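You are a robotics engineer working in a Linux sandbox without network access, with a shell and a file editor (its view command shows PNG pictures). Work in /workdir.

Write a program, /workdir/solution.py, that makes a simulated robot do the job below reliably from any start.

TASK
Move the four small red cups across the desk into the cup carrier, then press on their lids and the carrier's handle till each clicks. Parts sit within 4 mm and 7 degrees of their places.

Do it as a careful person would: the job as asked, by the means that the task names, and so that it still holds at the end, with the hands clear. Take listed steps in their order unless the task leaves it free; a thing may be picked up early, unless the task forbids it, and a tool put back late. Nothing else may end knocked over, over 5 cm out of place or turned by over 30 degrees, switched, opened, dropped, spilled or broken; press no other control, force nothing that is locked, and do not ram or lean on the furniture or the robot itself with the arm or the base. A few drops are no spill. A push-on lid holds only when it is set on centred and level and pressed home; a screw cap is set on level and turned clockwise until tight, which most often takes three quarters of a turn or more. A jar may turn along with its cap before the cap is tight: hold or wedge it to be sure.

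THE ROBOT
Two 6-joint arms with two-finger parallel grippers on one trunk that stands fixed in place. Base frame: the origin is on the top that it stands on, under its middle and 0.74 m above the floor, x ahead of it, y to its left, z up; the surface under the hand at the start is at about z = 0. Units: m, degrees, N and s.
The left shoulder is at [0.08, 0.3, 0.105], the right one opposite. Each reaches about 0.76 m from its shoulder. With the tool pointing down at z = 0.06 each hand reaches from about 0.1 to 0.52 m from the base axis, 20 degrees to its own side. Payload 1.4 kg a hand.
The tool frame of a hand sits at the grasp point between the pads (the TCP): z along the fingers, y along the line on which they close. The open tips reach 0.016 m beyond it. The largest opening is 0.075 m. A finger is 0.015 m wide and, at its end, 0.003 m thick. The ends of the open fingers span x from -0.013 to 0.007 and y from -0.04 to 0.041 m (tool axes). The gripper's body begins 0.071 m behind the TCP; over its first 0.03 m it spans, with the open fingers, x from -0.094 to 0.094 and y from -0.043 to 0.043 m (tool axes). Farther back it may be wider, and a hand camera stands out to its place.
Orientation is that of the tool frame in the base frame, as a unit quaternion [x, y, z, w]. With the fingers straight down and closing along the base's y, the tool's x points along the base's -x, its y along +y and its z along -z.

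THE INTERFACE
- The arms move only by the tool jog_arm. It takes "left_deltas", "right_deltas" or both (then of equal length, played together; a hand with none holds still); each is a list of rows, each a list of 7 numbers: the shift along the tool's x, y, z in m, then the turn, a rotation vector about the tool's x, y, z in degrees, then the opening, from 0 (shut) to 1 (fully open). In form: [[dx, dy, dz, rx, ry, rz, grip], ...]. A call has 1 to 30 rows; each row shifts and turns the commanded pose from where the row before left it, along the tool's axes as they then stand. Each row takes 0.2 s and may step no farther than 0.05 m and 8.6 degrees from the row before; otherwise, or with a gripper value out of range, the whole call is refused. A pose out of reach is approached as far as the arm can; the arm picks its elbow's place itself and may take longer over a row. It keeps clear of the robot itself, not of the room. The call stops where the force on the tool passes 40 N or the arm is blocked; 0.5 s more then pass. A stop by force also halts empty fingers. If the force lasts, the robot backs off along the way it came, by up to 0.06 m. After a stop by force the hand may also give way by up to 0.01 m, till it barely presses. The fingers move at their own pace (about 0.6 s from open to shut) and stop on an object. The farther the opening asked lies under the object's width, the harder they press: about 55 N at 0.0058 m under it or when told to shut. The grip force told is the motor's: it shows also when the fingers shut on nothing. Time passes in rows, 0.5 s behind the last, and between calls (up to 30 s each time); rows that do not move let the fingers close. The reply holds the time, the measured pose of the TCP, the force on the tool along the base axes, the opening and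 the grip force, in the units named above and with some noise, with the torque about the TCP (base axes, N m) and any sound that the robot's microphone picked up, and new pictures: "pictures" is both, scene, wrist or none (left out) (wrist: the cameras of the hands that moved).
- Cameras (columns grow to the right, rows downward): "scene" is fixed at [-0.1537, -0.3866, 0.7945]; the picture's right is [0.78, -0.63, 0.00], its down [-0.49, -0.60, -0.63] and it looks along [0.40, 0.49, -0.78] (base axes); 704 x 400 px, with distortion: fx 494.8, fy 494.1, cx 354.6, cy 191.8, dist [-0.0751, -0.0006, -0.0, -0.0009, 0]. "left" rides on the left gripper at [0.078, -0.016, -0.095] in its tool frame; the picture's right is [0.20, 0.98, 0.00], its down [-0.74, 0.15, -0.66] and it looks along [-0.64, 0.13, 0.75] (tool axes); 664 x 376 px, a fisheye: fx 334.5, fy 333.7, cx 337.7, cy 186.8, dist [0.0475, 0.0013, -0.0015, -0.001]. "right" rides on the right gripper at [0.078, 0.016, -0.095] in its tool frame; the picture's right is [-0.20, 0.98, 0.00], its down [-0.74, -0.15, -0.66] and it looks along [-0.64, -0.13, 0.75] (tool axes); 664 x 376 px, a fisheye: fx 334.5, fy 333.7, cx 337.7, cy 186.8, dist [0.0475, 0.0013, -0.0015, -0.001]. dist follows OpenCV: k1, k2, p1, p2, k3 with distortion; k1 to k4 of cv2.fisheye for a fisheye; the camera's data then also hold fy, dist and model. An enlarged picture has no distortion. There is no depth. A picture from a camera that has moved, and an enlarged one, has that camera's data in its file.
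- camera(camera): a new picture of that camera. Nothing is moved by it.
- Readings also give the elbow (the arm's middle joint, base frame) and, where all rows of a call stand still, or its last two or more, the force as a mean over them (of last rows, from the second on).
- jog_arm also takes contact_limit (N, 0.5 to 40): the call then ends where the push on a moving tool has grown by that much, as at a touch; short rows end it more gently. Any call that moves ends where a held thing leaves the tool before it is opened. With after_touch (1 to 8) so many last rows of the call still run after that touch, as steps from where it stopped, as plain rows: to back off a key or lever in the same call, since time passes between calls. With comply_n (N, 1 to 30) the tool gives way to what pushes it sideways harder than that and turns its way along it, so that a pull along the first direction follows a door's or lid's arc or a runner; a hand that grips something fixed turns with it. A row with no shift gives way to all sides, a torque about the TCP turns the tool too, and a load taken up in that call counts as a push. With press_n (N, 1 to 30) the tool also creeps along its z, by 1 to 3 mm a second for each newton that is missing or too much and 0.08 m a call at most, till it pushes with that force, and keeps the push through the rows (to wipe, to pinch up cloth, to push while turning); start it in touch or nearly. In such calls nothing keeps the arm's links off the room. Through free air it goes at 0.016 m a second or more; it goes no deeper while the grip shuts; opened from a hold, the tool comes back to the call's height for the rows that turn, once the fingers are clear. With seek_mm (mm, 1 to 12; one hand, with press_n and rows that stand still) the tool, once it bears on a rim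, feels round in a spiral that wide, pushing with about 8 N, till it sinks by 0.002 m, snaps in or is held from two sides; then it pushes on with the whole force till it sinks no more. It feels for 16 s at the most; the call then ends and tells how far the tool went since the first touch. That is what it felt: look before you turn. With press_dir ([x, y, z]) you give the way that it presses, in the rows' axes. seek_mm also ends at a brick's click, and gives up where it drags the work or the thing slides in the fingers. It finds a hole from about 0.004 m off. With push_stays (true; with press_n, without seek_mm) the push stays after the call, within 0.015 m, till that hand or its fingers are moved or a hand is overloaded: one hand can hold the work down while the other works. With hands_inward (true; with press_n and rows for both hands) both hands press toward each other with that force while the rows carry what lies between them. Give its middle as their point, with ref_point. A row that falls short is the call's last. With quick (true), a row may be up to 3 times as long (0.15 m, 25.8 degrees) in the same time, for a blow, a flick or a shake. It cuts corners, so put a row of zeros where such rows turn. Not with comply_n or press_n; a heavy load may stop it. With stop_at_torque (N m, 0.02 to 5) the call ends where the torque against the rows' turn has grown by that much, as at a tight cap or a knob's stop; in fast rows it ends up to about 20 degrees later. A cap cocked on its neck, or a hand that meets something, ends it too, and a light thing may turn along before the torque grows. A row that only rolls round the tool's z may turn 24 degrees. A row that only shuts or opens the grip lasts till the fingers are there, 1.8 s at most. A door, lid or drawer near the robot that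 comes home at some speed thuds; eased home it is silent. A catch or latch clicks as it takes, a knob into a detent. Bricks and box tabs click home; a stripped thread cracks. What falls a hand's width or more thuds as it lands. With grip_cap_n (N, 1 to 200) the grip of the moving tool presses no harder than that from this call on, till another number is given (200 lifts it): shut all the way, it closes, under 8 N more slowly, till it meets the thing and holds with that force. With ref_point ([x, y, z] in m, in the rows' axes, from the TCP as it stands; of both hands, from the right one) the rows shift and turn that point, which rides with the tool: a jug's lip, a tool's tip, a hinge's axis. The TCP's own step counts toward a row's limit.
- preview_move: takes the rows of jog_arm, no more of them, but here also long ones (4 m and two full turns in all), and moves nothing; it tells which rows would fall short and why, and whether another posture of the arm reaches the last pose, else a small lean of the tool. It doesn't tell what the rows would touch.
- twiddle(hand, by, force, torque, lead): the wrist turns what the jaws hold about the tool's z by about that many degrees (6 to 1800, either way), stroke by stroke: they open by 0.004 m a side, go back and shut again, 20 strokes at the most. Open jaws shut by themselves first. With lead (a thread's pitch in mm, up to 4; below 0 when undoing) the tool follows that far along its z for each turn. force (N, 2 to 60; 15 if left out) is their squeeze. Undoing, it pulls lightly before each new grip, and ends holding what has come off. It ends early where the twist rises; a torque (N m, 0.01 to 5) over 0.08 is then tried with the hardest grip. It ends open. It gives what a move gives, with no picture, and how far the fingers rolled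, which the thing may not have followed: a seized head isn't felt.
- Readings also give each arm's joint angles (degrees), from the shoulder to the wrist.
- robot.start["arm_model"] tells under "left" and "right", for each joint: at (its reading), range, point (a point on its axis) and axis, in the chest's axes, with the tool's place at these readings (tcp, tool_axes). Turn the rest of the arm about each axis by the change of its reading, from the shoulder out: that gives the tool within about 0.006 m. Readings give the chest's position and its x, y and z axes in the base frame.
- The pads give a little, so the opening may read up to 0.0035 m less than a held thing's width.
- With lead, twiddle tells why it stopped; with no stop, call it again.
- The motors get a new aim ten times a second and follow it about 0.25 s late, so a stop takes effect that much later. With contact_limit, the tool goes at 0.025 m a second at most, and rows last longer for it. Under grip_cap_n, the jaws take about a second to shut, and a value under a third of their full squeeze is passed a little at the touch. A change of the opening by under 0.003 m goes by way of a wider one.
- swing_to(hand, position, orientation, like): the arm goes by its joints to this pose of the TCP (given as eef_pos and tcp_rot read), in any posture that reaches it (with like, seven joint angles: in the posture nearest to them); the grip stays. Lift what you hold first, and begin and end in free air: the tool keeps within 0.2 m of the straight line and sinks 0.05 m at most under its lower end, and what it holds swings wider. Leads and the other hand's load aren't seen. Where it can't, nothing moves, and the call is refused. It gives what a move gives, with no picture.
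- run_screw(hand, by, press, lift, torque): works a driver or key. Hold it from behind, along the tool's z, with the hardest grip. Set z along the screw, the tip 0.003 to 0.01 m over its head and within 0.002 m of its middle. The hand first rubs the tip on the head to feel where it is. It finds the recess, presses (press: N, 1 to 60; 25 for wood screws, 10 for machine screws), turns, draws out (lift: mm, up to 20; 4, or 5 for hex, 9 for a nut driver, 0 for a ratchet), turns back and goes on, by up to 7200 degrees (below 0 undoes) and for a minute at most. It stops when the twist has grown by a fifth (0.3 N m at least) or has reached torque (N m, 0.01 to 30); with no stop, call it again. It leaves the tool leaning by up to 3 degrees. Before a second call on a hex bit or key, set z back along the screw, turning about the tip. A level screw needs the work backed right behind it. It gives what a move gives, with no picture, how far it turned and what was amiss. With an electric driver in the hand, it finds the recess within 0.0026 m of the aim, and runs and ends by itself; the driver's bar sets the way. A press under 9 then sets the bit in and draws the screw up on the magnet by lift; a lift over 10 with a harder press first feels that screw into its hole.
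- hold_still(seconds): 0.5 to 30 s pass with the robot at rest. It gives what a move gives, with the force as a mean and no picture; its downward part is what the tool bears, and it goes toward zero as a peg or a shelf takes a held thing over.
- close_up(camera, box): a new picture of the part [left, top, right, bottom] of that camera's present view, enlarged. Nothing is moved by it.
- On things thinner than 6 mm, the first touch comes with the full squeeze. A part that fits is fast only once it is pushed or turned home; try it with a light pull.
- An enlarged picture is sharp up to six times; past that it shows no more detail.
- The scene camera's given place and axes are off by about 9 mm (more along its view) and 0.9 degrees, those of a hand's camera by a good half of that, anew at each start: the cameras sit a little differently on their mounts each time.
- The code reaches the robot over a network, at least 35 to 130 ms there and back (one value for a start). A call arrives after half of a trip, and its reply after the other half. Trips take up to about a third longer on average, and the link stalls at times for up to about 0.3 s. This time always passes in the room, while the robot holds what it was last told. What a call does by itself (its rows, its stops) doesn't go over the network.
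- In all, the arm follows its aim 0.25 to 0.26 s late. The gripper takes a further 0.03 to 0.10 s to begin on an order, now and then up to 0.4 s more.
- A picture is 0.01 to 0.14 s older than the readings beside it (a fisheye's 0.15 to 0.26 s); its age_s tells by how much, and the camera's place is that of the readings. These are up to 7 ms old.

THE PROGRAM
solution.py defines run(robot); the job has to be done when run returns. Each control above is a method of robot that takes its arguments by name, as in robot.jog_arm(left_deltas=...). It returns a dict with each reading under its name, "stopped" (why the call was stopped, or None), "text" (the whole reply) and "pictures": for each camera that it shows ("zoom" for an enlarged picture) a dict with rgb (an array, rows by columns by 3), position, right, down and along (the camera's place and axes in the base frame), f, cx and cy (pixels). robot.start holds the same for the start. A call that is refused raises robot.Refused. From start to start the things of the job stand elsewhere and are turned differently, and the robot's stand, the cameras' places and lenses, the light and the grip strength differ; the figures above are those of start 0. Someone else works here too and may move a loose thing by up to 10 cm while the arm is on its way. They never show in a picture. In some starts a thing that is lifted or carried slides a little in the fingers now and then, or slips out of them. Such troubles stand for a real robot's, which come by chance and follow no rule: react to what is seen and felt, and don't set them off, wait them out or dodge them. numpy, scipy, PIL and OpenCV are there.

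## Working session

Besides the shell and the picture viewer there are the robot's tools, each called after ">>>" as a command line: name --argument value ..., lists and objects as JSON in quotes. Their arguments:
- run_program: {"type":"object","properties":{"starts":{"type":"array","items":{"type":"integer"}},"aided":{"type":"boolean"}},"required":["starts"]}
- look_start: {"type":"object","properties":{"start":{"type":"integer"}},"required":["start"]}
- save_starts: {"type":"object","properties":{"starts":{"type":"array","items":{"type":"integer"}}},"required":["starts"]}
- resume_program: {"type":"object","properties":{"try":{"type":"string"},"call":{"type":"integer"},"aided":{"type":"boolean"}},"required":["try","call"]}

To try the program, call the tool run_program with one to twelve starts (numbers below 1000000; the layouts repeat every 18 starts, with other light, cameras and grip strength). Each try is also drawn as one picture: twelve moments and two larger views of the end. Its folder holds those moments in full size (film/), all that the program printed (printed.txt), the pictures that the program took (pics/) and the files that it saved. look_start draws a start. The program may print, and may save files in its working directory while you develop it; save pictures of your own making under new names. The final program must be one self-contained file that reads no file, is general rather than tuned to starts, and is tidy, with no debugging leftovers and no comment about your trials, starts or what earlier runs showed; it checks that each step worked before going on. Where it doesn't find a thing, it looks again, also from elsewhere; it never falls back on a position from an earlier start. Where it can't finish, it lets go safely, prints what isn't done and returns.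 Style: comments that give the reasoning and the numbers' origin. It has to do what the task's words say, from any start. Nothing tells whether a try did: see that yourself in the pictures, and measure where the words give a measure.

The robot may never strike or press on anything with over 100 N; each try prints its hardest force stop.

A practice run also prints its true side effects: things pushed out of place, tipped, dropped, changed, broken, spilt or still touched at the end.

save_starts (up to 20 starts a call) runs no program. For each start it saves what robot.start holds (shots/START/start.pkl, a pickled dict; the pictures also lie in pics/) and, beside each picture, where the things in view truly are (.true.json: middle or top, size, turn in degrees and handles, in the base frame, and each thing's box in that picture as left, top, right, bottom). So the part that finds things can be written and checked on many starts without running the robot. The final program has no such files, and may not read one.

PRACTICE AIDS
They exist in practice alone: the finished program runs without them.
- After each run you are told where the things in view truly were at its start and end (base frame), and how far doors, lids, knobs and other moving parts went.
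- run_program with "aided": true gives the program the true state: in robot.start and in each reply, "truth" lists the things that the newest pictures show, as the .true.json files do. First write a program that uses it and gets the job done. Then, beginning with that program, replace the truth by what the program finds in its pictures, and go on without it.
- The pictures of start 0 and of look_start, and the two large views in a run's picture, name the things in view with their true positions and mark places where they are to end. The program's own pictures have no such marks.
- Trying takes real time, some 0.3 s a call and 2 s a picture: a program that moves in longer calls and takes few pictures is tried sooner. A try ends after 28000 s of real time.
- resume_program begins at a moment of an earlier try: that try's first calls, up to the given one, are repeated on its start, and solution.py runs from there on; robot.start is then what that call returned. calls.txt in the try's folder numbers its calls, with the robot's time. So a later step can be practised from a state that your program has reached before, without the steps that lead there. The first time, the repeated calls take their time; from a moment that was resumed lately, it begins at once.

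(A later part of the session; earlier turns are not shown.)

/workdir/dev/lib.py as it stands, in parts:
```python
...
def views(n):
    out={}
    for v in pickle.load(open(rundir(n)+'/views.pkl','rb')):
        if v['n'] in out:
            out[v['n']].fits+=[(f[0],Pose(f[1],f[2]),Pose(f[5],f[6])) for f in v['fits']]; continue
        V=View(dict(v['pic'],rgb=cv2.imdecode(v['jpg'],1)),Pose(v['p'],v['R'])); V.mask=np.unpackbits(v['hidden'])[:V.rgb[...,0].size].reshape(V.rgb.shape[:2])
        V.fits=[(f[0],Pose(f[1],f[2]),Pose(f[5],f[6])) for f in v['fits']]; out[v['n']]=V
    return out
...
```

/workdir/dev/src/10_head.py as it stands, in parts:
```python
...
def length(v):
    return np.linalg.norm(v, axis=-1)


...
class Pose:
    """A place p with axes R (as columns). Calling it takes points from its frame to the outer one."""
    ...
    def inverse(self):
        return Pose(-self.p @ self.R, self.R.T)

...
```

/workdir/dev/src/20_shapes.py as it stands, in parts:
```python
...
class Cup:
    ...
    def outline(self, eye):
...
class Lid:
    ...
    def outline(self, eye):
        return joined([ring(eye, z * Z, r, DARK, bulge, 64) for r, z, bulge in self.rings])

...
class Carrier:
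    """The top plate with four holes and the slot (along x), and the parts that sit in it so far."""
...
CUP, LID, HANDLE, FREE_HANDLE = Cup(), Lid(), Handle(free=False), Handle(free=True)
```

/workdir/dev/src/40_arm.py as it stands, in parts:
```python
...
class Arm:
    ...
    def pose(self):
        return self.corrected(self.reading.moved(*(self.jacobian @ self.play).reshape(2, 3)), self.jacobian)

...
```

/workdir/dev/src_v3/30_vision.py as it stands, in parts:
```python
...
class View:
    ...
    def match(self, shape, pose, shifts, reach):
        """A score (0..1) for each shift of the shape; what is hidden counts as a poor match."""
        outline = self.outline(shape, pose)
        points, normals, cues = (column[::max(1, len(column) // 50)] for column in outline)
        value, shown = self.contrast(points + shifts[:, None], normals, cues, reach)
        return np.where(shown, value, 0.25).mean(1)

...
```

```bash
cd /workdir/dev; cat sm.py lg.sh; python3 sm.py 22
```

```text
# summary of runs: python3 sm.py 19
import sys,glob,re
for d in sorted(glob.glob('/workdir/runs/%03d_*'%int(sys.argv[1]))):
    L=open(d+'/log.txt').read().split('\n'); last=''
    print('==',d[14:],'nudges',sum('nudge<' in l for l in L),'snaps',sum('snap' in l for l in L),L[-2])
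    for l in L:
        if l.startswith('#'): last=' '.join(l.split()[:3])
        if l.startswith('!!') or 'File' in l or re.search('heard: (?!snap)',l) or 'stop' in l.lower() or 'reach' in l: print('  ',last,l[:260])
    print('  ',' | '.join(l[l.index('bend'):] for l in L if ' bend ' in l))
#!/bin/bash
# lg.sh run:start from to  (call numbers)
d=$(ls -d /workdir/runs/$(printf %03d ${1%%:*})_start${1##*:})
awk -v a=$2 -v b=$3 '/^#/{n=substr($1,2)+0} /^   v/{n=substr($1,2)+0} n>=a&&n<=b' $d/log.txt | sed 's/ sd \[.*//' | { [ -z "$4" ] && grep -v "find<note" || cat; } | cut -c1-200
== 022_start21 nudges 51 snaps 5 cpu 117 calls 364
   #46 93.9 l !! a cup is not where it was fetch<work
   #149 248.8 l !! the cup did not go home put<work
   #300 458.8 l !! the handle did not go home put<work
   #317 492.2 l !! the handle did not go home put<work
   #335 522.0 l !! the handle did not go home put<work
   bend [0.0,-0.2,-0.1,2.8,1.2,-3.3] offset [11.6,-5.9,0.3] mount [85.2,-12.1,-92.8] clicks 5 fric [0.7,1.0,0.4,0.5,0.9,1.0] | bend [0.0,0.0,0.0,0.0,0.0,0.0] offset [0.0,0.0,0.0] mount [77.7,15.6,-94.7] clicks 0 fric [1.0,1.0,1.0,1.0,1.0,1.0]
== 022_start22 nudges 19 snaps 5 cpu 111 calls 277
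   bend [0.0,-0.1,0.0,2.7,0.7,-3.1] offset [11.4,-4.4,1.7] mount [64.8,-17.8,-84.7] clicks 4 fric [0.9,0.8,0.8,1.1,0.9,1.0] | bend [0.0,0.2,-0.3,1.8,3.7,4.8] offset [6.4,6.9,-0.2] mount [79.0,12.4,-90.2] clicks 1 fric [1.0,1.0,0.9,1.0,1.0,1.0]
== 022_start23 nudges 23 snaps 5 cpu 133 calls 324
   #41 88.1 l !! the cup did not go home put<work
   #87 162.0 l !! a cup is not where it was fetch<work
   #185 341.5 r #185 341.5 r move<settle n5 [199.8,-195.1,63.8] F [1.0,-1.3,3.8] gap 75.0 0N  right hand out of reach, approached as far as the arm can: row 2 (row 2: the arm would meet the robot's body; short by 0.007 m and 0.0 degrees)
   #185 341.5 r !! the right hand did not get where it was sent move<settle
   #281 486.6 l !! a handle is not where it was follow<take
   bend [-0.0,-0.3,-0.3,-3.1,0.5,-2.1] offset [-14.0,-3.1,1.8] mount [77.9,-10.1,-93.5] clicks 2 fric [0.9,1.1,0.8,0.8,0.9,1.0] | bend [-0.0,0.1,-0.2,-1.4,-0.1,-1.7] offset [-5.5,-2.3,3.1] mount [67.2,13.6,-89.1] clicks 3 fric [1.1,1.0,0.8,1.1,1.0,1.0]
== 022_start24 nudges 20 snaps 5 cpu 109 calls 293
   #269 449.8 l !! the handle did not go home put<work
   bend [0.0,0.1,0.1,2.5,-2.3,0.5] offset [10.8,7.2,1.6] mount [77.3,-17.1,-89.9] clicks 4 fric [1.1,0.8,0.7,0.6,1.2,1.0] | bend [-0.3,0.4,-0.4,-0.7,-0.2,2.1] offset [-6.7,-0.8,1.6] mount [75.8,16.3,-84.2] clicks 1 fric [1.0,1.0,1.0,1.0,1.0,1.0]
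== 022_start25 nudges 10 snaps 2 cpu 93 calls 195
   #194 349.2 l File "solution.py", line 428, in fit File "solution.py", line 404, in edges File "solution.py", line 377, in contrast File "solution.py", line 359, in cues_at IndexError: index -9223372036854775808 is out of bounds for axis 0 with size 376
   bend [0.0,-0.2,-0.1,-0.1,0.1,-0.2] offset [-0.9,-0.3,1.3] mount [79.8,-13.6,-98.2] clicks 1 fric [1.0,1.0,0.8,0.9,1.0,1.0] | bend [0.3,0.2,-0.2,1.9,2.7,-2.4] offset [6.1,3.1,2.4] mount [73.6,8.7,-89.1] clicks 1 fric [1.1,1.0,1.1,1.1,1.0,1.0]
== 022_start32 nudges 21 snaps 5 cpu 119 calls 291
   #228 404.6 l !! a lid is not where it was fetch<work
   bend [0.0,-0.1,-0.1,2.3,2.7,-0.7] offset [9.3,-8.4,1.9] mount [83.0,-11.2,-98.5] clicks 4 fric [1.0,1.0,0.8,0.8,1.0,0.9] | bend [-0.2,0.3,-0.1,1.8,-3.1,-2.7] offset [15.4,-8.8,0.1] mount [72.6,16.3,-90.2] clicks 1 fric [1.0,1.1,0.9,1.0,1.0,1.0]
== 022_start35 nudges 2 snaps 1 cpu 68 calls 152
   #61 119.0 l !! the cup did not go home put<work
   #151 253.0 l File "solution.py", line 428, in fit File "solution.py", line 404, in edges File "solution.py", line 377, in contrast File "solution.py", line 359, in cues_at IndexError: index -9223372036854775808 is out of bounds for axis 0 with size 376
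   bend [0.0,-0.1,0.0,3.0,0.2,-1.9] offset [12.7,-2.0,0.8] mount [77.5,-11.9,-86.9] clicks 1 fric [1.0,1.0,0.9,1.0,1.1,1.0] | bend [0.0,0.0,0.0,0.0,0.0,0.0] offset [0.0,0.0,0.0] mount [78.2,15.8,-95.1] clicks 0 fric [1.0,1.0,1.0,1.0,1.0,1.0]
== 022_start38 nudges 34 snaps 5 cpu 108 calls 301
   bend [0.0,-0.6,-0.1,2.6,0.9,-0.9] offset [10.6,-3.2,-2.3] mount [77.1,-17.3,-88.9] clicks 4 fric [1.0,0.7,0.5,0.4,1.2,0.9] | bend [-0.0,0.4,-0.1,1.4,-0.2,-0.5] offset [6.2,-3.5,3.6] mount [74.6,14.7,-97.3] clicks 1 fric [1.0,1.0,0.9,1.0,1.2,1.0]
```

```bash
cd /workdir/dev; ./lg.sh 22:25 186 196; echo; ./lg.sh 22:35 144 152; cat lib.py
```

```text
#186 338.9 l nudge<settle n4 [365.6,138.4,112.1] F [8.3,-1.7,2.1] gap 61.0 28N  e 1.4 1.5 went [-0.0,-0.6,0.6,-0.3,-0.1,0.1]
#187 340.3 l nudge<settle n4 [366.7,138.9,111.9] F [5.9,-0.8,1.8] gap 61.0 28N  e 1.4 1.5 went [0.2,-0.0,0.1,-0.3,0.7,0.2]
   v188 track<align carrier [326.9,93.6,10.9] d [0.1,0.7,-0.2] tilt [-0.7,0.6] yaw 89.8 sup 0.85/0.48 seen 0.48
#189 342.1 l move<press n5 [367.2,138.3,105.3] F [-1.4,0.0,3.5] gap 61.0 28N  err [-0.3,-1.6,4.6] rot [-0.1,-0.5,-0.1] off [-1.7,0.1,4.7]
#190 343.3 l move<press n3 [368.3,138.7,103.4] F [3.0,-2.2,9.9] gap 60.8 28N  err [0.6,-1.7,10.8] rot [-0.1,-0.8,-0.2] off [-1.9,-0.8,2.8]
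#191 344.7 l move<press n4 [368.4,138.4,100.0] F [1.3,-1.1,13.4] gap 60.8 27N  heard: snap err [0.9,-1.7,15.0] rot [-0.3,-1.1,-0.1] off [-2.0,-1.2,-0.9]
#192 345.8 l move<press n2 [368.5,138.8,100.9] F [-2.8,0.0,4.4] gap 60.8 28N  err [-0.0,0.1,0.7] rot [0.0,-0.0,-0.1] off [-1.9,-1.2,-0.2]
#193 347.6 l fingers<let_go n3 [368.4,138.6,101.4] F [0.0,0.8,0.2] gap 74.9 0N 
#194 349.2 l move<let_go n5 [368.9,138.4,135.4] F [-5.3,1.6,-4.1] gap 74.9 0N  err [0.3,-0.2,-1.0] rot [0.0,0.0,0.0]
File "solution.py", line 428, in fit File "solution.py", line 404, in edges File "solution.py", line 377, in contrast File "solution.py", line 359, in cues_at IndexError: index -9223372036854775808 is
left bend [0.0,-0.2,-0.1,-0.1,0.1,-0.2] offset [-0.9,-0.3,1.3] mount [79.8,-13.6,-98.2] clicks 1 fric [1.0,1.0,0.8,0.9,1.0,1.0]
right bend [0.3,0.2,-0.2,1.9,2.7,-2.4] offset [6.1,3.1,2.4] mount [73.6,8.7,-89.1] clicks 1 fric [1.1,1.0,1.1,1.1,1.0,1.0]
cpu 93 calls 195

   v144 inspect<align held1.000 [370.7,138.5,121.5] d [-0.1,0.0,-0.0] tilt [-0.5,-0.0] yaw -28.1 sup 0.98/0.71 seen 0.75
   v144 track<align carrier [326.3,93.2,12.1] d [0.4,1.0,0.2] tilt [-0.5,0.3] yaw 89.8 sup 0.89/0.54 seen 0.51
#145 245.6 l move<settle n5 [366.2,130.9,121.3] F [1.1,0.3,3.3] gap 60.5 28N  err [0.5,-0.2,0.1] rot [0.1,0.1,-0.0] off [-0.2,-0.4,16.1]
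   v146 track<align carrier [326.7,93.2,12.2] d [0.5,-0.0,0.0] tilt [-0.5,0.2] yaw 89.8 sup 0.86/0.51 seen 0.51
#147 247.8 l move<press n6 [365.8,130.0,108.7] F [2.0,0.6,5.7] gap 60.5 29N  err [-0.2,-0.9,3.3] rot [0.0,0.1,-0.0] off [-0.9,0.3,3.3]
#148 249.0 l move<press n3 [366.8,131.6,104.2] F [2.2,-2.1,9.8] gap 60.5 29N  heard: snap err [-0.1,-0.8,6.8] rot [0.1,0.1,0.0] off [-0.8,0.1,-1.2]
#149 250.0 l move<press n2 [366.7,131.5,104.5] F [-0.3,0.7,3.6] gap 60.5 30N  err [0.0,0.1,-0.0] rot [0.0,-0.1,0.0] off [-0.7,0.1,-1.2]
#150 251.4 l fingers<let_go n3 [366.6,131.4,104.4] F [-0.5,0.9,1.6] gap 75.0 0N 
#151 253.0 l move<let_go n5 [367.8,130.8,142.1] F [-5.4,3.4,-3.4] gap 75.0 0N  err [1.4,-0.2,0.3] rot [0.0,-0.3,0.0]
File "solution.py", line 428, in fit File "solution.py", line 404, in edges File "solution.py", line 377, in contrast File "solution.py", line 359, in cues_at IndexError: index -9223372036854775808 is
left bend [0.0,-0.1,0.0,3.0,0.2,-1.9] offset [12.7,-2.0,0.8] mount [77.5,-11.9,-86.9] clicks 1 fric [1.0,1.0,0.9,1.0,1.1,1.0]
right bend [0.0,0.0,0.0,0.0,0.0,0.0] offset [0.0,0.0,0.0] mount [78.2,15.8,-95.1] clicks 0 fric [1.0,1.0,1.0,1.0,1.0,1.0]
cpu 68 calls 152
import glob,os,pickle,json,time
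_d=os.path.dirname(os.path.abspath(__file__))
exec(''.join(open(f).read() for f in sorted(glob.glob(_d+'/src/[0-9]*.py'))))
np.set_printoptions(precision=1,suppress=True,linewidth=200)
def png(f):
    d=json.load(open(f[:-4]+'.json')); d['rgb']=cv2.imread(f)[...,::-1].copy(); return d
def start(s): return pickle.load(open(f'{_d}/../shots/{s}/start.pkl','rb'))
def truth(s,name):
    T={}
    for c in ['scene','left','right']:
        for t in json.load(open(f'{_d}/../shots/{s}/pics/000_{c}.true.json'))['things']: T[(t['name'],tuple(t['centre']))]=t
    return [t for t in T.values() if name in t['name']]
def overlay(view,items,k=2):
    im=cv2.resize(view.rgb[...,::-1],None,fx=k,fy=k,interpolation=cv2.INTER_CUBIC).clip(0,255)
    im=(255*(im/255.)**0.65).astype(np.uint8)
    h=cv2.resize(view.cues[...,HIDDEN].astype(np.uint8),None,fx=k,fy=k,interpolation=cv2.INTER_NEAREST)
    cv2.drawContours(im,cv2.findContours(h,cv2.RETR_LIST,cv2.CHAIN_APPROX_SIMPLE)[0],-1,(255,0,255),1)
    for shape,pose in items:
        P,N,C=view.outline(shape,pose); off,sc,found,shown=view.edges(P,N,C,2)
        for u,o,f,s in zip(view.pixels(P),off,found,shown):
            if s and np.abs(u).max()<1e4: cv2.circle(im,tuple(int(v) for v in ((u+0.5)*k-0.5)*8),9,(0,255,0) if f and abs(o)<1 else (0,255,255),-1,cv2.LINE_AA,3)
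    return im
def rundir(n): n=str(n).split(":")+["*"]; return glob.glob(f"{_d}/../runs/{int(n[0]):03d}_start{n[1]}")[0]
def views(n):
    out={}
    for v in pickle.load(open(rundir(n)+'/views.pkl','rb')):
        if v['n'] in out:
            out[v['n']].fits+=[(f[0],Pose(f[1],f[2]),Pose(f[5],f[6])) for f in v['fits']]; continue
        V=View(dict(v['pic'],rgb=cv2.imdecode(v['jpg'],1)),Pose(v['p'],v['R'])); V.mask=np.unpackbits(v['hidden'])[:V.rgb[...,0].size].reshape(V.rgb.shape[:2])
        V.fits=[(f[0],Pose(f[1],f[2]),Pose(f[5],f[6])) for f in v['fits']]; out[v['n']]=V
    return out
def calls(n): return pickle.load(open(rundir(n)+'/calls.pkl','rb'))
class Rob:
    def __init__(s,n): s.start=dict(calls(n)[0],pictures=start(0)['pictures'])
```

```bash
cd /workdir/dev; cat > t23.py <<'EOF'
from lib import *
import warnings
for rs,n in (('22:25',195),('22:35',152)):
    V=views(rs); v=V[max(V)]; print(max(V), v.pose.p*1e3)
    c=[f for k in sorted(V) for f in V[k].fits if f[0]=='Carrier'][-1][1]
    for h in Carrier.holes:
        eye=(c@Pose(h)).inverse()(v.pose.p); P,N,C=CUP.outline(eye)
        print(eye*1e3, (CUP.foot+CUP.flare*eye[2])/length(eye[:2]), (length(N)<0.5).sum())
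EOF
python3 t23.py; ./lg.sh 22:21 130 160
```

```text
195 [270.1 173.8 210.7]
[120.9 102.1 196.7] 0.2607819962533196 0
[120.9  15.9 196.7] 0.3384749612231789 0
[ 34.7 102.1 196.7] 0.38264199247648906 0
[ 34.7  15.9 196.7] 1.0819583637706436 0
152 [277.1 171.2 203.9]
[119.4  93.7 188.7] 0.2663632054212573 0
[119.4   7.5 188.7] 0.33785442673801425 0
[ 33.2  93.7 188.7] 0.40680099474607745 0
[ 33.2   7.5 188.7] 1.187661727733555 0
   v130 inspect<align held0.850 [281.1,135.5,77.1] d [-2.5,1.8,1.5] tilt [-0.3,1.6] yaw -36.4 sup 0.70/0.40 seen 0.68
   v130 inspect<align held0.865 [281.1,135.3,76.9] d [-2.5,1.6,1.4] tilt [-0.5,1.8] yaw -36.5 sup 0.76/0.44 seen 0.67
   v130 inspect<align held0.880 [281.2,135.1,76.7] d [-2.4,1.4,1.1] tilt [-0.5,2.0] yaw -36.5 sup 0.85/0.56 seen 0.67
   v130 inspect<align held0.895 [281.5,134.8,76.3] d [-2.1,1.2,0.8] tilt [-0.5,2.1] yaw -36.4 sup 0.79/0.53 seen 0.66
   v130 inspect<align held0.910 [281.9,134.8,75.9] d [-1.7,1.1,0.4] tilt [-0.4,2.3] yaw -36.4 sup 0.71/0.38 seen 0.65
   v130 inspect<align held0.925 [284.2,133.4,75.0] d [0.6,-0.3,-0.6] tilt [-0.8,1.5] yaw -36.4 sup 0.77/0.48 seen 0.65
   v130 inspect<align held0.940 [284.9,133.1,74.5] d [1.3,-0.6,-1.0] tilt [-0.9,1.7] yaw -36.4 sup 0.78/0.36 seen 0.64
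   v130 inspect<align held0.955 [284.7,133.9,74.6] d [1.1,0.2,-0.9] tilt [-0.6,1.8] yaw -36.4 sup 0.64/0.35 seen 0.64
   v130 inspect<align held0.970 [284.5,134.6,75.4] d [0.9,0.9,-0.1] tilt [-0.8,1.4] yaw -36.4 sup 0.65/0.42 seen 0.63
   v130 inspect<align held0.985 [285.2,134.3,74.0] d [1.6,0.6,-1.5] tilt [-0.5,2.0] yaw -36.4 sup 0.59/0.37 seen 0.63
   v130 track<align carrier [329.4,92.0,11.4] d [1.6,1.4,-1.0] tilt [-0.7,0.3] yaw 90.7 sup 0.90/0.61 seen 0.45
#131 226.2 l move<settle n5 [281.3,130.8,124.1] F [4.8,-1.9,2.7] gap 49.0 10N  err [2.0,0.0,2.5] rot [0.5,-0.4,-0.1] off [0.5,-2.5,44.0]
#132 227.6 l nudge<settle n4 [279.5,131.2,122.4] F [3.4,-1.0,1.9] gap 49.0 10N  e 1.8 2.1 went [0.2,-0.4,0.7,-0.3,-0.0,-0.3]
   v133 inspect<align held0.850 [286.1,135.8,57.6] d [-0.9,0.6,0.7] tilt [-0.2,-0.0] yaw -36.9 sup 0.62/0.32 seen 0.68
   v133 inspect<align held0.865 [286.6,135.5,57.3] d [-0.5,0.3,0.4] tilt [-0.2,-0.0] yaw -37.0 sup 0.80/0.41 seen 0.67
   v133 inspect<align held0.880 [287.0,135.2,57.0] d [-0.0,0.0,0.0] tilt [-0.3,0.0] yaw -37.1 sup 0.86/0.62 seen 0.67
   v133 inspect<align held0.895 [287.4,135.0,56.7] d [0.4,-0.2,-0.3] tilt [-0.2,0.0] yaw -37.0 sup 0.86/0.60 seen 0.67
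   v133 inspect<align held0.910 [287.7,135.1,56.5] d [0.6,-0.1,-0.4] tilt [-0.3,0.2] yaw -37.0 sup 0.77/0.41 seen 0.65
   v133 inspect<align held0.925 [287.8,135.4,56.6] d [0.8,0.3,-0.4] tilt [-0.2,0.2] yaw -37.0 sup 0.68/0.34 seen 0.64
   v133 inspect<align held0.940 [290.4,133.4,55.2] d [3.4,-1.8,-1.8] tilt [-0.8,-0.3] yaw -37.0 sup 0.77/0.37 seen 0.65
   v133 inspect<align held0.955 [290.2,134.2,55.6] d [3.2,-0.9,-1.4] tilt [-0.6,-0.3] yaw -37.0 sup 0.64/0.40 seen 0.64
   v133 inspect<align held0.970 [290.2,134.7,56.0] d [3.1,-0.4,-1.0] tilt [-0.7,-0.4] yaw -37.0 sup 0.68/0.43 seen 0.63
   v133 inspect<align held0.985 [290.2,135.2,56.1] d [3.1,-0.0,-0.8] tilt [-0.8,-0.3] yaw -37.0 sup 0.59/0.41 seen 0.63
   v133 track<align carrier [328.6,91.8,11.3] d [-0.8,-0.2,-0.1] tilt [-0.5,0.6] yaw 90.7 sup 0.81/0.45 seen 0.45
#134 229.8 l nudge<settle n4 [280.0,130.7,118.1] F [4.4,-2.0,2.1] gap 49.0 10N  e 2.1 2.7 went [0.0,-0.3,1.3,-1.3,0.2,-0.2]
#135 231.2 l nudge<settle n4 [278.2,128.4,118.2] F [5.0,-1.3,2.3] gap 49.0 10N  e 3.0 3.1 went [0.6,0.1,-0.1,0.1,-0.1,-0.0]
#136 232.5 l nudge<settle n4 [276.3,129.8,115.7] F [3.1,-2.2,1.5] gap 49.0 10N  e 1.9 2.0 went [0.1,-0.1,0.6,-0.1,0.1,-0.0]
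#137 233.9 l nudge<settle n4 [276.5,130.1,115.7] F [5.2,-2.6,2.6] gap 49.0 10N  e 2.2 2.4 went [0.0,-0.1,0.1,-0.1,0.2,-0.0]
   v138 inspect<align held0.850 [283.1,134.8,50.8] d [-0.6,-0.0,0.3] tilt [0.1,-0.0] yaw -38.1 sup 0.67/0.34 seen 0.67
   v138 inspect<align held0.865 [283.3,135.1,50.8] d [-0.4,0.3,0.3] tilt [0.2,-0.1] yaw -38.1 sup 0.82/0.41 seen 0.67
   v138 inspect<align held0.880 [283.7,134.8,50.5] d [-0.0,0.0,0.0] tilt [0.2,-0.1] yaw -38.1 sup 0.91/0.60 seen 0.67
   v138 inspect<align held0.895 [284.0,134.6,50.3] d [0.3,-0.2,-0.2] tilt [0.2,-0.0] yaw -38.0 sup 0.90/0.64 seen 0.67
   v138 inspect<align held0.910 [284.2,134.7,50.2] d [0.6,-0.0,-0.3] tilt [0.1,0.1] yaw -37.9 sup 0.79/0.44 seen 0.65
   v138 inspect<align held0.925 [284.3,135.2,50.4] d [0.6,0.4,-0.1] tilt [0.0,-0.0] yaw -37.9 sup 0.71/0.40 seen 0.64
   v138 inspect<align held0.940 [284.4,135.6,50.5] d [0.7,0.8,-0.0] tilt [0.1,0.0] yaw -38.0 sup 0.68/0.40 seen 0.64
   v138 inspect<align held0.955 [286.8,133.9,49.4] d [3.1,-0.9,-1.2] tilt [-0.3,-0.5] yaw -38.0 sup 0.67/0.45 seen 0.64
   v138 inspect<align held0.970 [286.9,134.2,49.4] d [3.2,-0.6,-1.1] tilt [-0.4,-0.5] yaw -38.0 sup 0.64/0.43 seen 0.63
   v138 inspect<align held0.985 [286.9,134.6,49.6] d [3.2,-0.1,-1.0] tilt [-0.3,-0.4] yaw -38.0 sup 0.60/0.39 seen 0.64
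   v138 track<align carrier [328.8,92.4,11.6] d [0.2,0.6,0.3] tilt [-0.5,0.6] yaw 90.8 sup 0.83/0.47 seen 0.45
#139 236.0 l nudge<settle n4 [276.9,130.3,115.5] F [2.9,-1.3,0.9] gap 49.0 9N  e 2.1 2.3 went [-0.0,-0.2,0.3,-0.2,0.4,0.0]
#140 237.4 l nudge<settle n4 [277.0,130.3,115.5] F [2.7,-1.1,0.8] gap 49.0 9N  e 1.0 1.7 went [-0.0,0.0,-0.0,-0.0,-0.0,-0.0]
#141 238.8 l nudge<settle n4 [277.0,130.2,115.5] F [1.7,-0.2,0.5] gap 49.0 10N  e 1.0 1.6 went [0.0,0.0,-0.0,0.0,-0.0,-0.1]
#142 240.2 l nudge<settle n4 [279.1,128.7,115.9] F [2.2,-1.6,1.8] gap 49.0 10N  e 1.0 1.7 went [0.0,0.0,-0.0,-0.6,0.1,0.1]
   v143 inspect<align held0.850 [286.6,133.9,50.9] d [-1.0,0.3,0.6] tilt [-0.1,-0.8] yaw -38.1 sup 0.69/0.32 seen 0.68
   v143 inspect<align held0.865 [286.9,134.0,50.8] d [-0.7,0.4,0.5] tilt [0.0,-0.8] yaw -38.1 sup 0.85/0.41 seen 0.67
   v143 inspect<align held0.880 [287.2,133.8,50.6] d [-0.4,0.2,0.3] tilt [-0.0,-0.8] yaw -38.1 sup 0.90/0.57 seen 0.67
   v143 inspect<align held0.895 [287.6,133.6,50.3] d [-0.0,0.0,0.0] tilt [0.0,-0.7] yaw -38.0 sup 0.89/0.61 seen 0.67
   v143 inspect<align held0.910 [287.8,133.6,50.2] d [0.2,0.1,-0.1] tilt [-0.1,-0.6] yaw -38.0 sup 0.75/0.42 seen 0.65
   v143 inspect<align held0.925 [287.9,134.1,50.4] d [0.4,0.5,0.1] tilt [-0.1,-0.7] yaw -38.0 sup 0.66/0.36 seen 0.64
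   v143 inspect<align held0.940 [288.0,134.6,50.6] d [0.4,1.0,0.3] tilt [-0.1,-0.7] yaw -38.0 sup 0.67/0.36 seen 0.64
   v143 inspect<align held0.955 [290.3,132.8,49.5] d [2.7,-0.7,-0.8] tilt [-0.6,-1.2] yaw -38.0 sup 0.68/0.43 seen 0.64
   v143 inspect<align held0.970 [290.4,133.2,49.6] d [2.8,-0.4,-0.8] tilt [-0.5,-1.2] yaw -38.0 sup 0.68/0.41 seen 0.63
   v143 inspect<align held0.985 [290.4,133.6,49.7] d [2.8,0.1,-0.6] tilt [-0.5,-1.1] yaw -38.0 sup 0.63/0.41 seen 0.64
   v143 track<align carrier [328.8,92.4,11.3] d [0.1,-0.0,-0.3] tilt [-0.5,0.6] yaw 90.7 sup 0.82/0.47 seen 0.46
#144 242.3 l nudge<settle n4 [278.9,128.7,115.9] F [3.6,-1.3,1.8] gap 49.0 9N  e 3.2 3.4 went [0.1,-0.1,0.1,-0.1,0.2,0.1]
#145 243.7 l nudge<settle n4 [276.2,130.8,115.3] F [0.7,-0.9,-2.0] gap 49.0 10N  e 3.0 3.3 went [-0.0,-0.1,0.1,0.7,-0.0,-0.1]
#146 245.0 l nudge<settle n4 [275.9,131.0,115.5] F [1.3,-0.4,-2.4] gap 49.0 10N  e 2.0 2.4 went [-0.0,0.0,-0.1,0.2,-0.0,-0.0]
#147 246.4 l nudge<settle n4 [276.6,130.8,116.5] F [-1.2,2.5,-4.0] gap 49.0 10N  e 2.8 3.1 went [-0.0,0.0,-0.3,0.1,0.0,-0.0]
   v148 inspect<align held0.850 [283.8,135.5,51.8] d [-0.9,0.1,0.6] tilt [0.3,-0.3] yaw -38.1 sup 0.66/0.33 seen 0.68
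   v148 inspect<align held0.865 [284.0,135.7,51.8] d [-0.7,0.4,0.5] tilt [0.4,-0.3] yaw -38.1 sup 0.86/0.41 seen 0.67
   v148 inspect<align held0.880 [284.3,135.5,51.5] d [-0.4,0.2,0.3] tilt [0.4,-0.3] yaw -38.2 sup 0.92/0.59 seen 0.67
   v148 inspect<align held0.895 [284.7,135.3,51.2] d [0.0,-0.0,-0.0] tilt [0.4,-0.3] yaw -38.0 sup 0.89/0.60 seen 0.67
   v148 inspect<align held0.910 [285.0,135.3,51.1] d [0.3,0.0,-0.1] tilt [0.4,-0.2] yaw -38.0 sup 0.78/0.41 seen 0.65
   v148 inspect<align held0.925 [285.0,135.9,51.4] d [0.3,0.5,0.2] tilt [0.2,-0.3] yaw -38.0 sup 0.68/0.41 seen 0.64
   v148 inspect<align held0.940 [287.6,133.8,50.0] d [2.9,-1.5,-1.2] tilt [-0.2,-0.7] yaw -38.0 sup 0.79/0.41 seen 0.64
   v148 inspect<align held0.955 [287.4,134.6,50.4] d [2.7,-0.8,-0.9] tilt [-0.2,-0.8] yaw -38.0 sup 0.65/0.44 seen 0.63
   v148 inspect<align held0.970 [287.6,134.9,50.5] d [2.9,-0.4,-0.8] tilt [-0.1,-0.7] yaw -38.0 sup 0.66/0.43 seen 0.63
   v148 inspect<align held0.985 [287.7,135.3,50.5] d [3.0,-0.0,-0.7] tilt [-0.1,-0.7] yaw -38.0 sup 0.62/0.38 seen 0.63
   v148 track<align carrier [329.1,92.1,11.7] d [0.2,-0.3,0.5] tilt [-0.5,0.5] yaw 90.8 sup 0.82/0.48 seen 0.45
#149 248.8 l move<lower n5 [279.9,131.2,110.8] F [1.6,-2.8,3.5] gap 49.0 9N  err [0.7,0.1,5.2] rot [0.2,-1.0,-0.6] off [0.2,-1.8,29.8]
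   v150 inspect<lower held0.850 [284.5,136.4,46.8] d [-3.1,1.9,1.5] tilt [0.0,0.1] yaw -38.6 sup 0.87/0.58 seen 0.59
   v150 inspect<lower held0.865 [285.7,135.6,46.3] d [-2.0,1.2,1.0] tilt [-0.2,0.0] yaw -38.7 sup 0.87/0.59 seen 0.59
   v150 inspect<lower held0.880 [286.8,134.9,45.8] d [-0.9,0.4,0.5] tilt [-0.4,-0.2] yaw -38.7 sup 0.91/0.58 seen 0.59
   v150 inspect<lower held0.895 [287.9,134.3,45.2] d [0.3,-0.2,-0.1] tilt [-0.5,-0.4] yaw -38.7 sup 0.87/0.63 seen 0.59
   v150 inspect<lower held0.910 [289.1,133.6,44.7] d [1.5,-0.9,-0.6] tilt [-0.7,-0.6] yaw -38.6 sup 0.89/0.60 seen 0.56
   v150 inspect<lower held0.925 [290.3,132.8,44.2] d [2.7,-1.6,-1.1] tilt [-0.8,-0.9] yaw -38.6 sup 0.91/0.58 seen 0.56
   v150 inspect<lower held0.940 [291.3,132.3,43.8] d [3.6,-2.2,-1.5] tilt [-1.0,-0.9] yaw -38.6 sup 0.87/0.55 seen 0.55
   v150 inspect<lower held0.955 [292.3,131.7,43.3] d [4.6,-2.8,-2.0] tilt [-1.3,-1.1] yaw -38.6 sup 0.78/0.52 seen 0.54
   v150 inspect<lower held0.970 [293.2,131.2,43.0] d [5.5,-3.3,-2.3] tilt [-1.5,-1.3] yaw -38.6 sup 0.76/0.48 seen 0.54
   v150 inspect<lower held0.985 [293.2,131.7,43.1] d [5.6,-2.7,-2.2] tilt [-1.3,-1.2] yaw -38.6 sup 0.65/0.42 seen 0.54
   v150 track<lower carrier [328.9,92.3,11.1] d [-0.1,0.2,-0.6] tilt [-0.5,0.6] yaw 90.8 sup 0.82/0.48 seen 0.45
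!! the cup did not go home put<work
#151 251.4 l recover<persist n4 [280.0,131.2,110.6] F [1.8,-2.7,3.0] gap 49.0 10N 
#152 253.1 l move<recover n6 [279.0,132.9,138.9] F [-2.8,1.1,-3.8] gap 49.0 10N  err [-1.1,1.7,-5.0] rot [0.3,0.4,-0.0]
#153 255.4 l move<go n8 [285.0,115.8,212.9] F [-4.6,4.9,-6.2] gap 49.0 10N  err [-0.6,0.9,3.7] rot [-0.5,-0.5,0.4]
   v154 track<review carrier [326.4,93.8,11.8] d [-2.6,1.4,0.7] tilt [-0.8,0.6] yaw 90.7 sup 0.88/0.60 seen 0.51
#155 257.6 l move<go n7 [277.2,133.5,142.0] F [4.3,-4.2,3.6] gap 49.0 10N  err [0.8,0.5,2.5] rot [0.0,-0.1,0.1]
   v156 inspect<align held0.850 [282.8,136.6,77.2] d [-1.1,0.5,0.8] tilt [-0.9,0.5] yaw -36.7 sup 0.61/0.35 seen 0.67
   v156 inspect<align held0.865 [282.9,136.6,77.0] d [-0.9,0.5,0.6] tilt [-0.8,0.6] yaw -36.8 sup 0.81/0.41 seen 0.67
   v156 inspect<align held0.880 [283.2,136.5,76.7] d [-0.6,0.4,0.3] tilt [-0.8,0.6] yaw -36.8 sup 0.84/0.57 seen 0.67
   v156 inspect<align held0.895 [283.6,136.3,76.4] d [-0.3,0.2,0.0] tilt [-0.7,0.7] yaw -36.8 sup 0.80/0.54 seen 0.67
   v156 inspect<align held0.910 [283.8,136.4,76.3] d [-0.1,0.3,-0.1] tilt [-0.8,0.8] yaw -36.7 sup 0.69/0.39 seen 0.65
   v156 inspect<align held0.925 [286.2,134.8,75.2] d [2.3,-1.3,-1.2] tilt [-1.1,0.2] yaw -36.8 sup 0.78/0.50 seen 0.65
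   v156 inspect<align held0.940 [286.5,134.9,75.2] d [2.6,-1.2,-1.2] tilt [-1.2,0.2] yaw -36.8 sup 0.75/0.37 seen 0.64
   v156 inspect<align held0.955 [286.4,135.6,75.5] d [2.5,-0.5,-0.9] tilt [-1.1,0.2] yaw -36.8 sup 0.65/0.37 seen 0.64
   v156 inspect<align held0.970 [287.1,135.5,74.4] d [3.2,-0.6,-2.0] tilt [-0.9,0.5] yaw -36.8 sup 0.61/0.36 seen 0.64
   v156 inspect<align held0.985 [287.0,135.9,74.5] d [3.2,-0.2,-1.9] tilt [-0.9,0.6] yaw -36.8 sup 0.58/0.36 seen 0.63
   v156 track<align carrier [330.5,91.3,12.5] d [4.1,-2.5,0.7] tilt [-0.9,0.3] yaw 90.7 sup 0.87/0.54 seen 0.45
#157 260.1 l move<settle n5 [281.0,131.8,123.5] F [-0.2,-1.0,3.2] gap 49.0 10N  err [-0.2,0.3,1.2] rot [-0.3,-0.4,-0.2] off [-0.0,-0.2,42.7]
   v158 inspect<align held0.850 [286.5,134.4,58.8] d [-0.9,0.7,0.7] tilt [-1.0,-0.1] yaw -37.1 sup 0.62/0.34 seen 0.67
   v158 inspect<align held0.865 [287.0,133.9,58.5] d [-0.4,0.3,0.3] tilt [-1.2,-0.1] yaw -37.1 sup 0.80/0.42 seen 0.67
   v158 inspect<align held0.880 [287.4,133.7,58.2] d [-0.0,0.0,0.0] tilt [-1.1,-0.1] yaw -37.2 sup 0.89/0.60 seen 0.67
   v158 inspect<align held0.895 [287.7,133.5,57.8] d [0.3,-0.2,-0.3] tilt [-1.1,0.0] yaw -37.1 sup 0.87/0.59 seen 0.67
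   v158 inspect<align held0.910 [288.0,133.6,57.7] d [0.6,-0.1,-0.4] tilt [-1.2,0.1] yaw -37.1 sup 0.74/0.43 seen 0.65
   v158 inspect<align held0.925 [290.4,132.0,56.7] d [3.0,-1.7,-1.5] tilt [-1.5,-0.5] yaw -37.1 sup 0.81/0.53 seen 0.65
   v158 inspect<align held0.940 [290.7,132.0,56.6] d [3.3,-1.6,-1.6] tilt [-1.6,-0.4] yaw -37.1 sup 0.76/0.39 seen 0.64
   v158 inspect<align held0.955 [290.5,132.8,57.0] d [3.1,-0.9,-1.1] tilt [-1.6,-0.5] yaw -37.1 sup 0.63/0.44 seen 0.64
   v158 inspect<align held0.970 [290.7,133.0,56.8] d [3.3,-0.6,-1.3] tilt [-1.6,-0.4] yaw -37.1 sup 0.63/0.39 seen 0.64
   v158 inspect<align held0.985 [291.3,132.9,55.8] d [3.9,-0.7,-2.3] tilt [-1.3,0.0] yaw -37.1 sup 0.55/0.37 seen 0.63
   v158 track<align carrier [329.0,91.9,11.0] d [-1.5,0.7,-1.5] tilt [-0.6,0.5] yaw 90.7 sup 0.84/0.52 seen 0.45
#159 262.1 l move<settle n3 [280.3,132.6,116.8] F [-0.9,-0.9,2.5] gap 49.0 10N  err [0.1,1.0,-0.3] rot [-0.1,-0.2,0.1] off [0.9,-0.3,37.2]
   v160 inspect<align held0.850 [285.3,135.6,52.3] d [-0.8,0.4,0.5] tilt [-0.7,0.5] yaw -37.1 sup 0.59/0.31 seen 0.67
   v160 inspect<align held0.865 [285.7,135.3,52.0] d [-0.4,0.2,0.2] tilt [-0.7,0.5] yaw -37.1 sup 0.80/0.42 seen 0.67
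   v160 inspect<align held0.880 [286.1,135.1,51.8] d [-0.0,-0.0,-0.0] tilt [-0.7,0.5] yaw -37.2 sup 0.90/0.60 seen 0.67
   v160 inspect<align held0.895 [286.4,134.9,51.5] d [0.3,-0.2,-0.3] tilt [-0.7,0.5] yaw -37.1 sup 0.87/0.64 seen 0.67
   v160 inspect<align held0.910 [286.7,135.0,51.4] d [0.6,-0.1,-0.4] tilt [-0.8,0.6] yaw -37.1 sup 0.73/0.44 seen 0.65
   v160 inspect<align held0.925 [286.8,135.5,51.6] d [0.7,0.4,-0.2] tilt [-0.8,0.5] yaw -37.1 sup 0.67/0.41 seen 0.64
   v160 inspect<align held0.940 [289.4,133.4,50.2] d [3.3,-1.7,-1.6] tilt [-1.3,0.1] yaw -37.1 sup 0.80/0.41 seen 0.64
   v160 inspect<align held0.955 [289.2,134.3,50.6] d [3.1,-0.9,-1.2] tilt [-1.1,0.0] yaw -37.1 sup 0.69/0.45 seen 0.63
   v160 inspect<align held0.970 [289.2,134.7,50.8] d [3.1,-0.4,-1.0] tilt [-1.2,0.1] yaw -37.1 sup 0.64/0.42 seen 0.63
   v160 inspect<align held0.985 [289.3,135.0,50.8] d [3.2,-0.1,-1.0] tilt [-1.2,0.1] yaw -37.1 sup 0.62/0.42 seen 0.63
   v160 track<align carrier [329.0,92.1,11.1] d [-0.0,0.2,0.1] tilt [-0.5,0.5] yaw 90.8 sup 0.83/0.51 seen 0.45
```

```bash
cd /workdir/dev; cat > lg.sh <<'EOF'
#!/bin/bash
# lg.sh run:start from to [all]  (call numbers); of the fits of a held part only the best is shown
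d=$(ls -d /workdir/runs/$(printf %03d ${1%%:*})_start${1##*:})
python3 - $d/log.txt $2 $3 "$4" <<'PY'
import sys,re
n=0; best=None
def flush():
    global best
    if best: print(best[1]+(' (%d)'%best[3]))
    best=None
for l in open(sys.argv[1]):
    l=re.sub(r' sd \[.*','',l.rstrip())[:200]
    m=re.match(r'#(\d+)|   v(\d+)',l)
    if m: n=int(m.group(1) or m.group(2))
    if not int(sys.argv[2])<=n<=int(sys.argv[3]): continue
    if 'find<note' in l and not sys.argv[4]: continue
    if ' held' in l:
        merit=float(re.search(r'sup \S+/(\S+)',l).group(1))
        if best and best[2]!=n: flush()
        c=best[3]+1 if best else 1
        best=(merit,l,n,c) if not best or merit>best[0] else (*best[:3],c)
        continue
    flush(); print(l)
flush()
PY
EOF
./lg.sh 22:23 34 52; echo; ./lg.sh 22:35 54 70
```

```text
#34 79.0 l move<settle n4 [322.4,14.4,120.6] F [4.7,-7.5,2.8] gap 52.1 4N  err [-0.0,0.9,0.8] rot [1.0,-0.2,0.3] off [2.0,-0.2,42.3]
#35 80.4 l nudge<settle n4 [322.3,13.6,118.2] F [3.9,-6.5,2.8] gap 52.1 3N  e 1.5 1.6 went [-0.1,-0.1,0.7,-0.8,-0.4,-0.2]
   v36 inspect<align held0.925 [321.4,0.1,56.7] d [-0.1,0.1,0.1] tilt [0.5,0.1] yaw -49.1 sup 0.96/0.71 seen 0.69 (10)
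   v36 track<align carrier [277.5,41.3,13.3] d [0.2,-1.0,0.0] tilt [-0.4,0.3] yaw 90.4 sup 1.00/0.84 seen 0.25
#37 82.6 l nudge<settle n4 [320.4,14.3,113.1] F [4.9,-8.3,4.0] gap 52.1 3N  e 1.7 2.0 went [-0.1,-0.3,1.6,-1.0,-0.5,-0.3]
#38 84.0 l nudge<settle n4 [320.9,13.8,117.2] F [4.4,-4.5,-0.1] gap 52.1 4N  e 4.6 4.7 went [0.0,-0.5,-0.2,-0.0,0.1,0.1]
#39 85.4 l nudge<settle n4 [322.0,12.8,117.2] F [4.2,-4.6,1.6] gap 52.1 3N  e 2.9 3.0 went [-0.0,-0.0,0.0,-0.4,0.0,-0.0]
   v40 inspect<align held0.925 [321.3,-1.5,56.1] d [-0.0,0.0,0.1] tilt [-0.4,-0.0] yaw -49.4 sup 0.96/0.68 seen 0.69 (10)
   v40 track<align carrier [277.7,41.1,13.4] d [0.2,-0.2,0.1] tilt [-0.5,0.4] yaw 90.3 sup 1.00/0.86 seen 0.25
#41 88.1 l move<lower n6 [324.3,11.0,110.3] F [1.1,-2.3,5.8] gap 52.1 4N  err [1.7,-1.3,7.7] rot [-0.8,-0.7,0.1] off [-2.2,-2.5,32.3]
   v42 inspect<lower held0.910 [322.0,-2.6,50.6] d [-1.9,2.0,1.5] tilt [-0.6,0.3] yaw -49.2 sup 0.96/0.70 seen 0.60 (10)
   v42 track<lower carrier [277.7,40.8,12.1] d [0.0,-0.3,-1.3] tilt [-0.5,0.4] yaw 90.2 sup 1.00/0.83 seen 0.25
!! the cup did not go home put<work
#43 90.7 l recover<persist n4 [324.6,10.7,109.8] F [0.3,-2.8,5.9] gap 52.1 3N
#44 92.8 l move<recover n5 [327.5,9.5,136.4] F [-5.8,4.8,-3.8] gap 48.7 11N  err [2.7,-1.1,-3.1] rot [-0.3,-0.4,-0.1]
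#45 96.0 l move<go n12 [236.1,105.9,205.3] F [5.3,-3.2,4.0] gap 48.7 10N  err [0.4,0.9,-0.4] rot [0.2,-0.4,-0.9]
   v46 track<review carrier [279.0,43.1,11.0] d [1.3,2.4,-1.1] tilt [-0.5,0.3] yaw 90.4 sup 0.98/0.69 seen 0.50
#47 99.1 l move<go n11 [322.0,18.0,134.4] F [0.4,-1.8,4.2] gap 48.7 10N  err [-1.8,3.7,0.6] rot [0.5,0.5,0.7]
   v48 inspect<align held0.910 [321.9,2.9,72.5] d [1.2,-0.8,-1.4] tilt [-0.3,0.6] yaw -48.1 sup 0.97/0.62 seen 0.66 (10)
   v48 track<align carrier [279.0,40.1,12.9] d [-0.1,-3.0,1.9] tilt [-0.7,0.2] yaw 90.3 sup 0.98/0.82 seen 0.24
#49 101.3 l move<settle n4 [322.3,13.4,121.0] F [5.5,-4.3,3.2] gap 48.7 10N  err [1.2,2.1,0.5] rot [-0.1,0.1,0.2] off [2.0,-1.1,42.0]
#50 102.8 l nudge<settle n4 [321.9,11.1,119.4] F [6.4,-5.9,4.2] gap 48.7 10N  e 1.6 1.7 went [0.2,0.0,0.4,-0.7,-0.1,-0.0]
   v51 inspect<align held0.880 [321.8,-1.6,58.6] d [-1.9,1.7,1.1] tilt [-0.5,0.5] yaw -48.1 sup 0.97/0.71 seen 0.68 (10)
   v51 track<align carrier [277.7,41.2,12.7] d [-1.2,1.1,-0.1] tilt [-0.7,0.3] yaw 90.1 sup 0.98/0.81 seen 0.25
#52 105.5 l move<lower n7 [318.1,13.0,99.2] F [7.3,-6.9,2.5] gap 48.7 11N  err [-3.3,1.6,-3.0] rot [0.8,0.3,-0.3] off [2.6,3.6,21.5]

#54 109.5 l fingers<take n3 [330.9,242.5,76.3] F [1.7,0.3,3.3] gap 49.1 9N grip_cap_n=6
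#55 111.1 l move<take n5 [332.3,242.4,102.4] F [-0.4,-0.1,-4.0] gap 49.1 9N  err [1.4,-0.3,-2.1] rot [-0.0,-0.1,0.0]
   v56 inspect<take held0.910 [337.0,244.9,36.1] d [-0.2,-0.3,1.3] tilt [-0.3,0.2] yaw -11.5 sup 0.88/0.74 seen 0.65 (10)
#57 114.4 l move<go n10 [363.2,129.2,139.3] F [-6.0,4.7,-5.0] gap 49.0 8N  err [1.2,-0.7,-0.1] rot [-0.3,-0.1,0.3]
   v58 inspect<align held0.910 [368.0,136.1,73.5] d [-1.8,2.6,0.1] tilt [1.1,1.2] yaw -28.2 sup 0.86/0.60 seen 0.65 (10)
   v58 track<align carrier [325.5,93.6,11.6] d [-0.2,1.9,-0.4] tilt [0.1,0.4] yaw 90.2 sup 0.94/0.64 seen 0.57
#59 116.6 l move<settle n4 [364.0,132.3,122.7] F [6.0,-5.3,2.9] gap 49.0 8N  err [0.4,-0.2,0.2] rot [0.8,0.4,-0.3] off [0.7,-0.0,41.7]
   v60 inspect<align held0.925 [369.1,137.1,55.5] d [0.8,-0.2,-1.3] tilt [1.2,1.1] yaw -28.4 sup 0.95/0.67 seen 0.65 (10)
   v60 track<align carrier [326.5,93.8,12.7] d [1.0,0.2,1.1] tilt [0.1,0.1] yaw 90.4 sup 0.92/0.59 seen 0.55
#61 119.0 l move<lower n6 [362.8,134.3,112.7] F [3.9,-4.3,3.6] gap 49.0 8N  err [0.3,0.8,4.2] rot [0.0,-0.2,-0.2] off [0.8,-0.6,28.8]
   v62 inspect<lower held0.925 [366.7,139.0,47.9] d [-2.9,1.5,2.8] tilt [0.5,0.4] yaw -28.5 sup 0.87/0.63 seen 0.55 (10)
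   v62 track<lower carrier [327.0,93.7,12.2] d [0.5,-0.1,-0.5] tilt [0.1,0.2] yaw 89.9 sup 0.90/0.64 seen 0.49
!! the cup did not go home put<work
#63 121.3 l recover<persist n4 [363.0,134.2,112.6] F [4.8,-3.7,3.2] gap 49.0 8N
#64 122.9 l move<recover n5 [362.3,135.6,138.5] F [-1.9,0.1,-3.9] gap 49.0 8N  err [-0.5,1.3,-5.8] rot [-0.1,-0.1,0.2]
#65 125.4 l move<go n9 [287.9,115.1,212.0] F [5.1,-3.3,4.2] gap 49.0 7N  err [2.8,0.1,2.4] rot [-0.2,0.1,-0.3]
   v66 track<review carrier [325.8,93.3,11.2] d [-1.2,-0.4,-1.0] tilt [-0.2,0.4] yaw 89.9 sup 0.99/0.78 seen 0.37
#67 128.2 l move<go n9 [362.6,134.0,134.7] F [5.5,-4.5,2.2] gap 49.0 7N  err [-2.1,1.7,-2.9] rot [0.6,0.7,0.1]
   v68 inspect<align held0.895 [363.8,138.9,71.0] d [-2.6,1.0,1.0] tilt [0.4,1.6] yaw -28.4 sup 0.88/0.64 seen 0.64 (10)
   v68 track<align carrier [328.1,92.5,12.7] d [2.3,-0.8,1.6] tilt [-0.1,0.0] yaw 90.2 sup 0.92/0.61 seen 0.56
#69 130.4 l move<settle n4 [368.7,131.4,123.8] F [5.9,-3.6,2.2] gap 49.0 8N  err [0.5,0.1,1.8] rot [-0.3,-0.1,-0.0] off [-0.3,-0.6,43.3]
   v70 inspect<align held0.895 [371.5,134.8,59.7] d [-0.0,0.0,0.0] tilt [-0.4,-0.1] yaw -28.4 sup 0.91/0.67 seen 0.64 (10)
   v70 track<align carrier [327.1,93.1,12.5] d [-1.0,0.6,-0.3] tilt [0.1,0.1] yaw 90.3 sup 0.91/0.57 seen 0.57
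```

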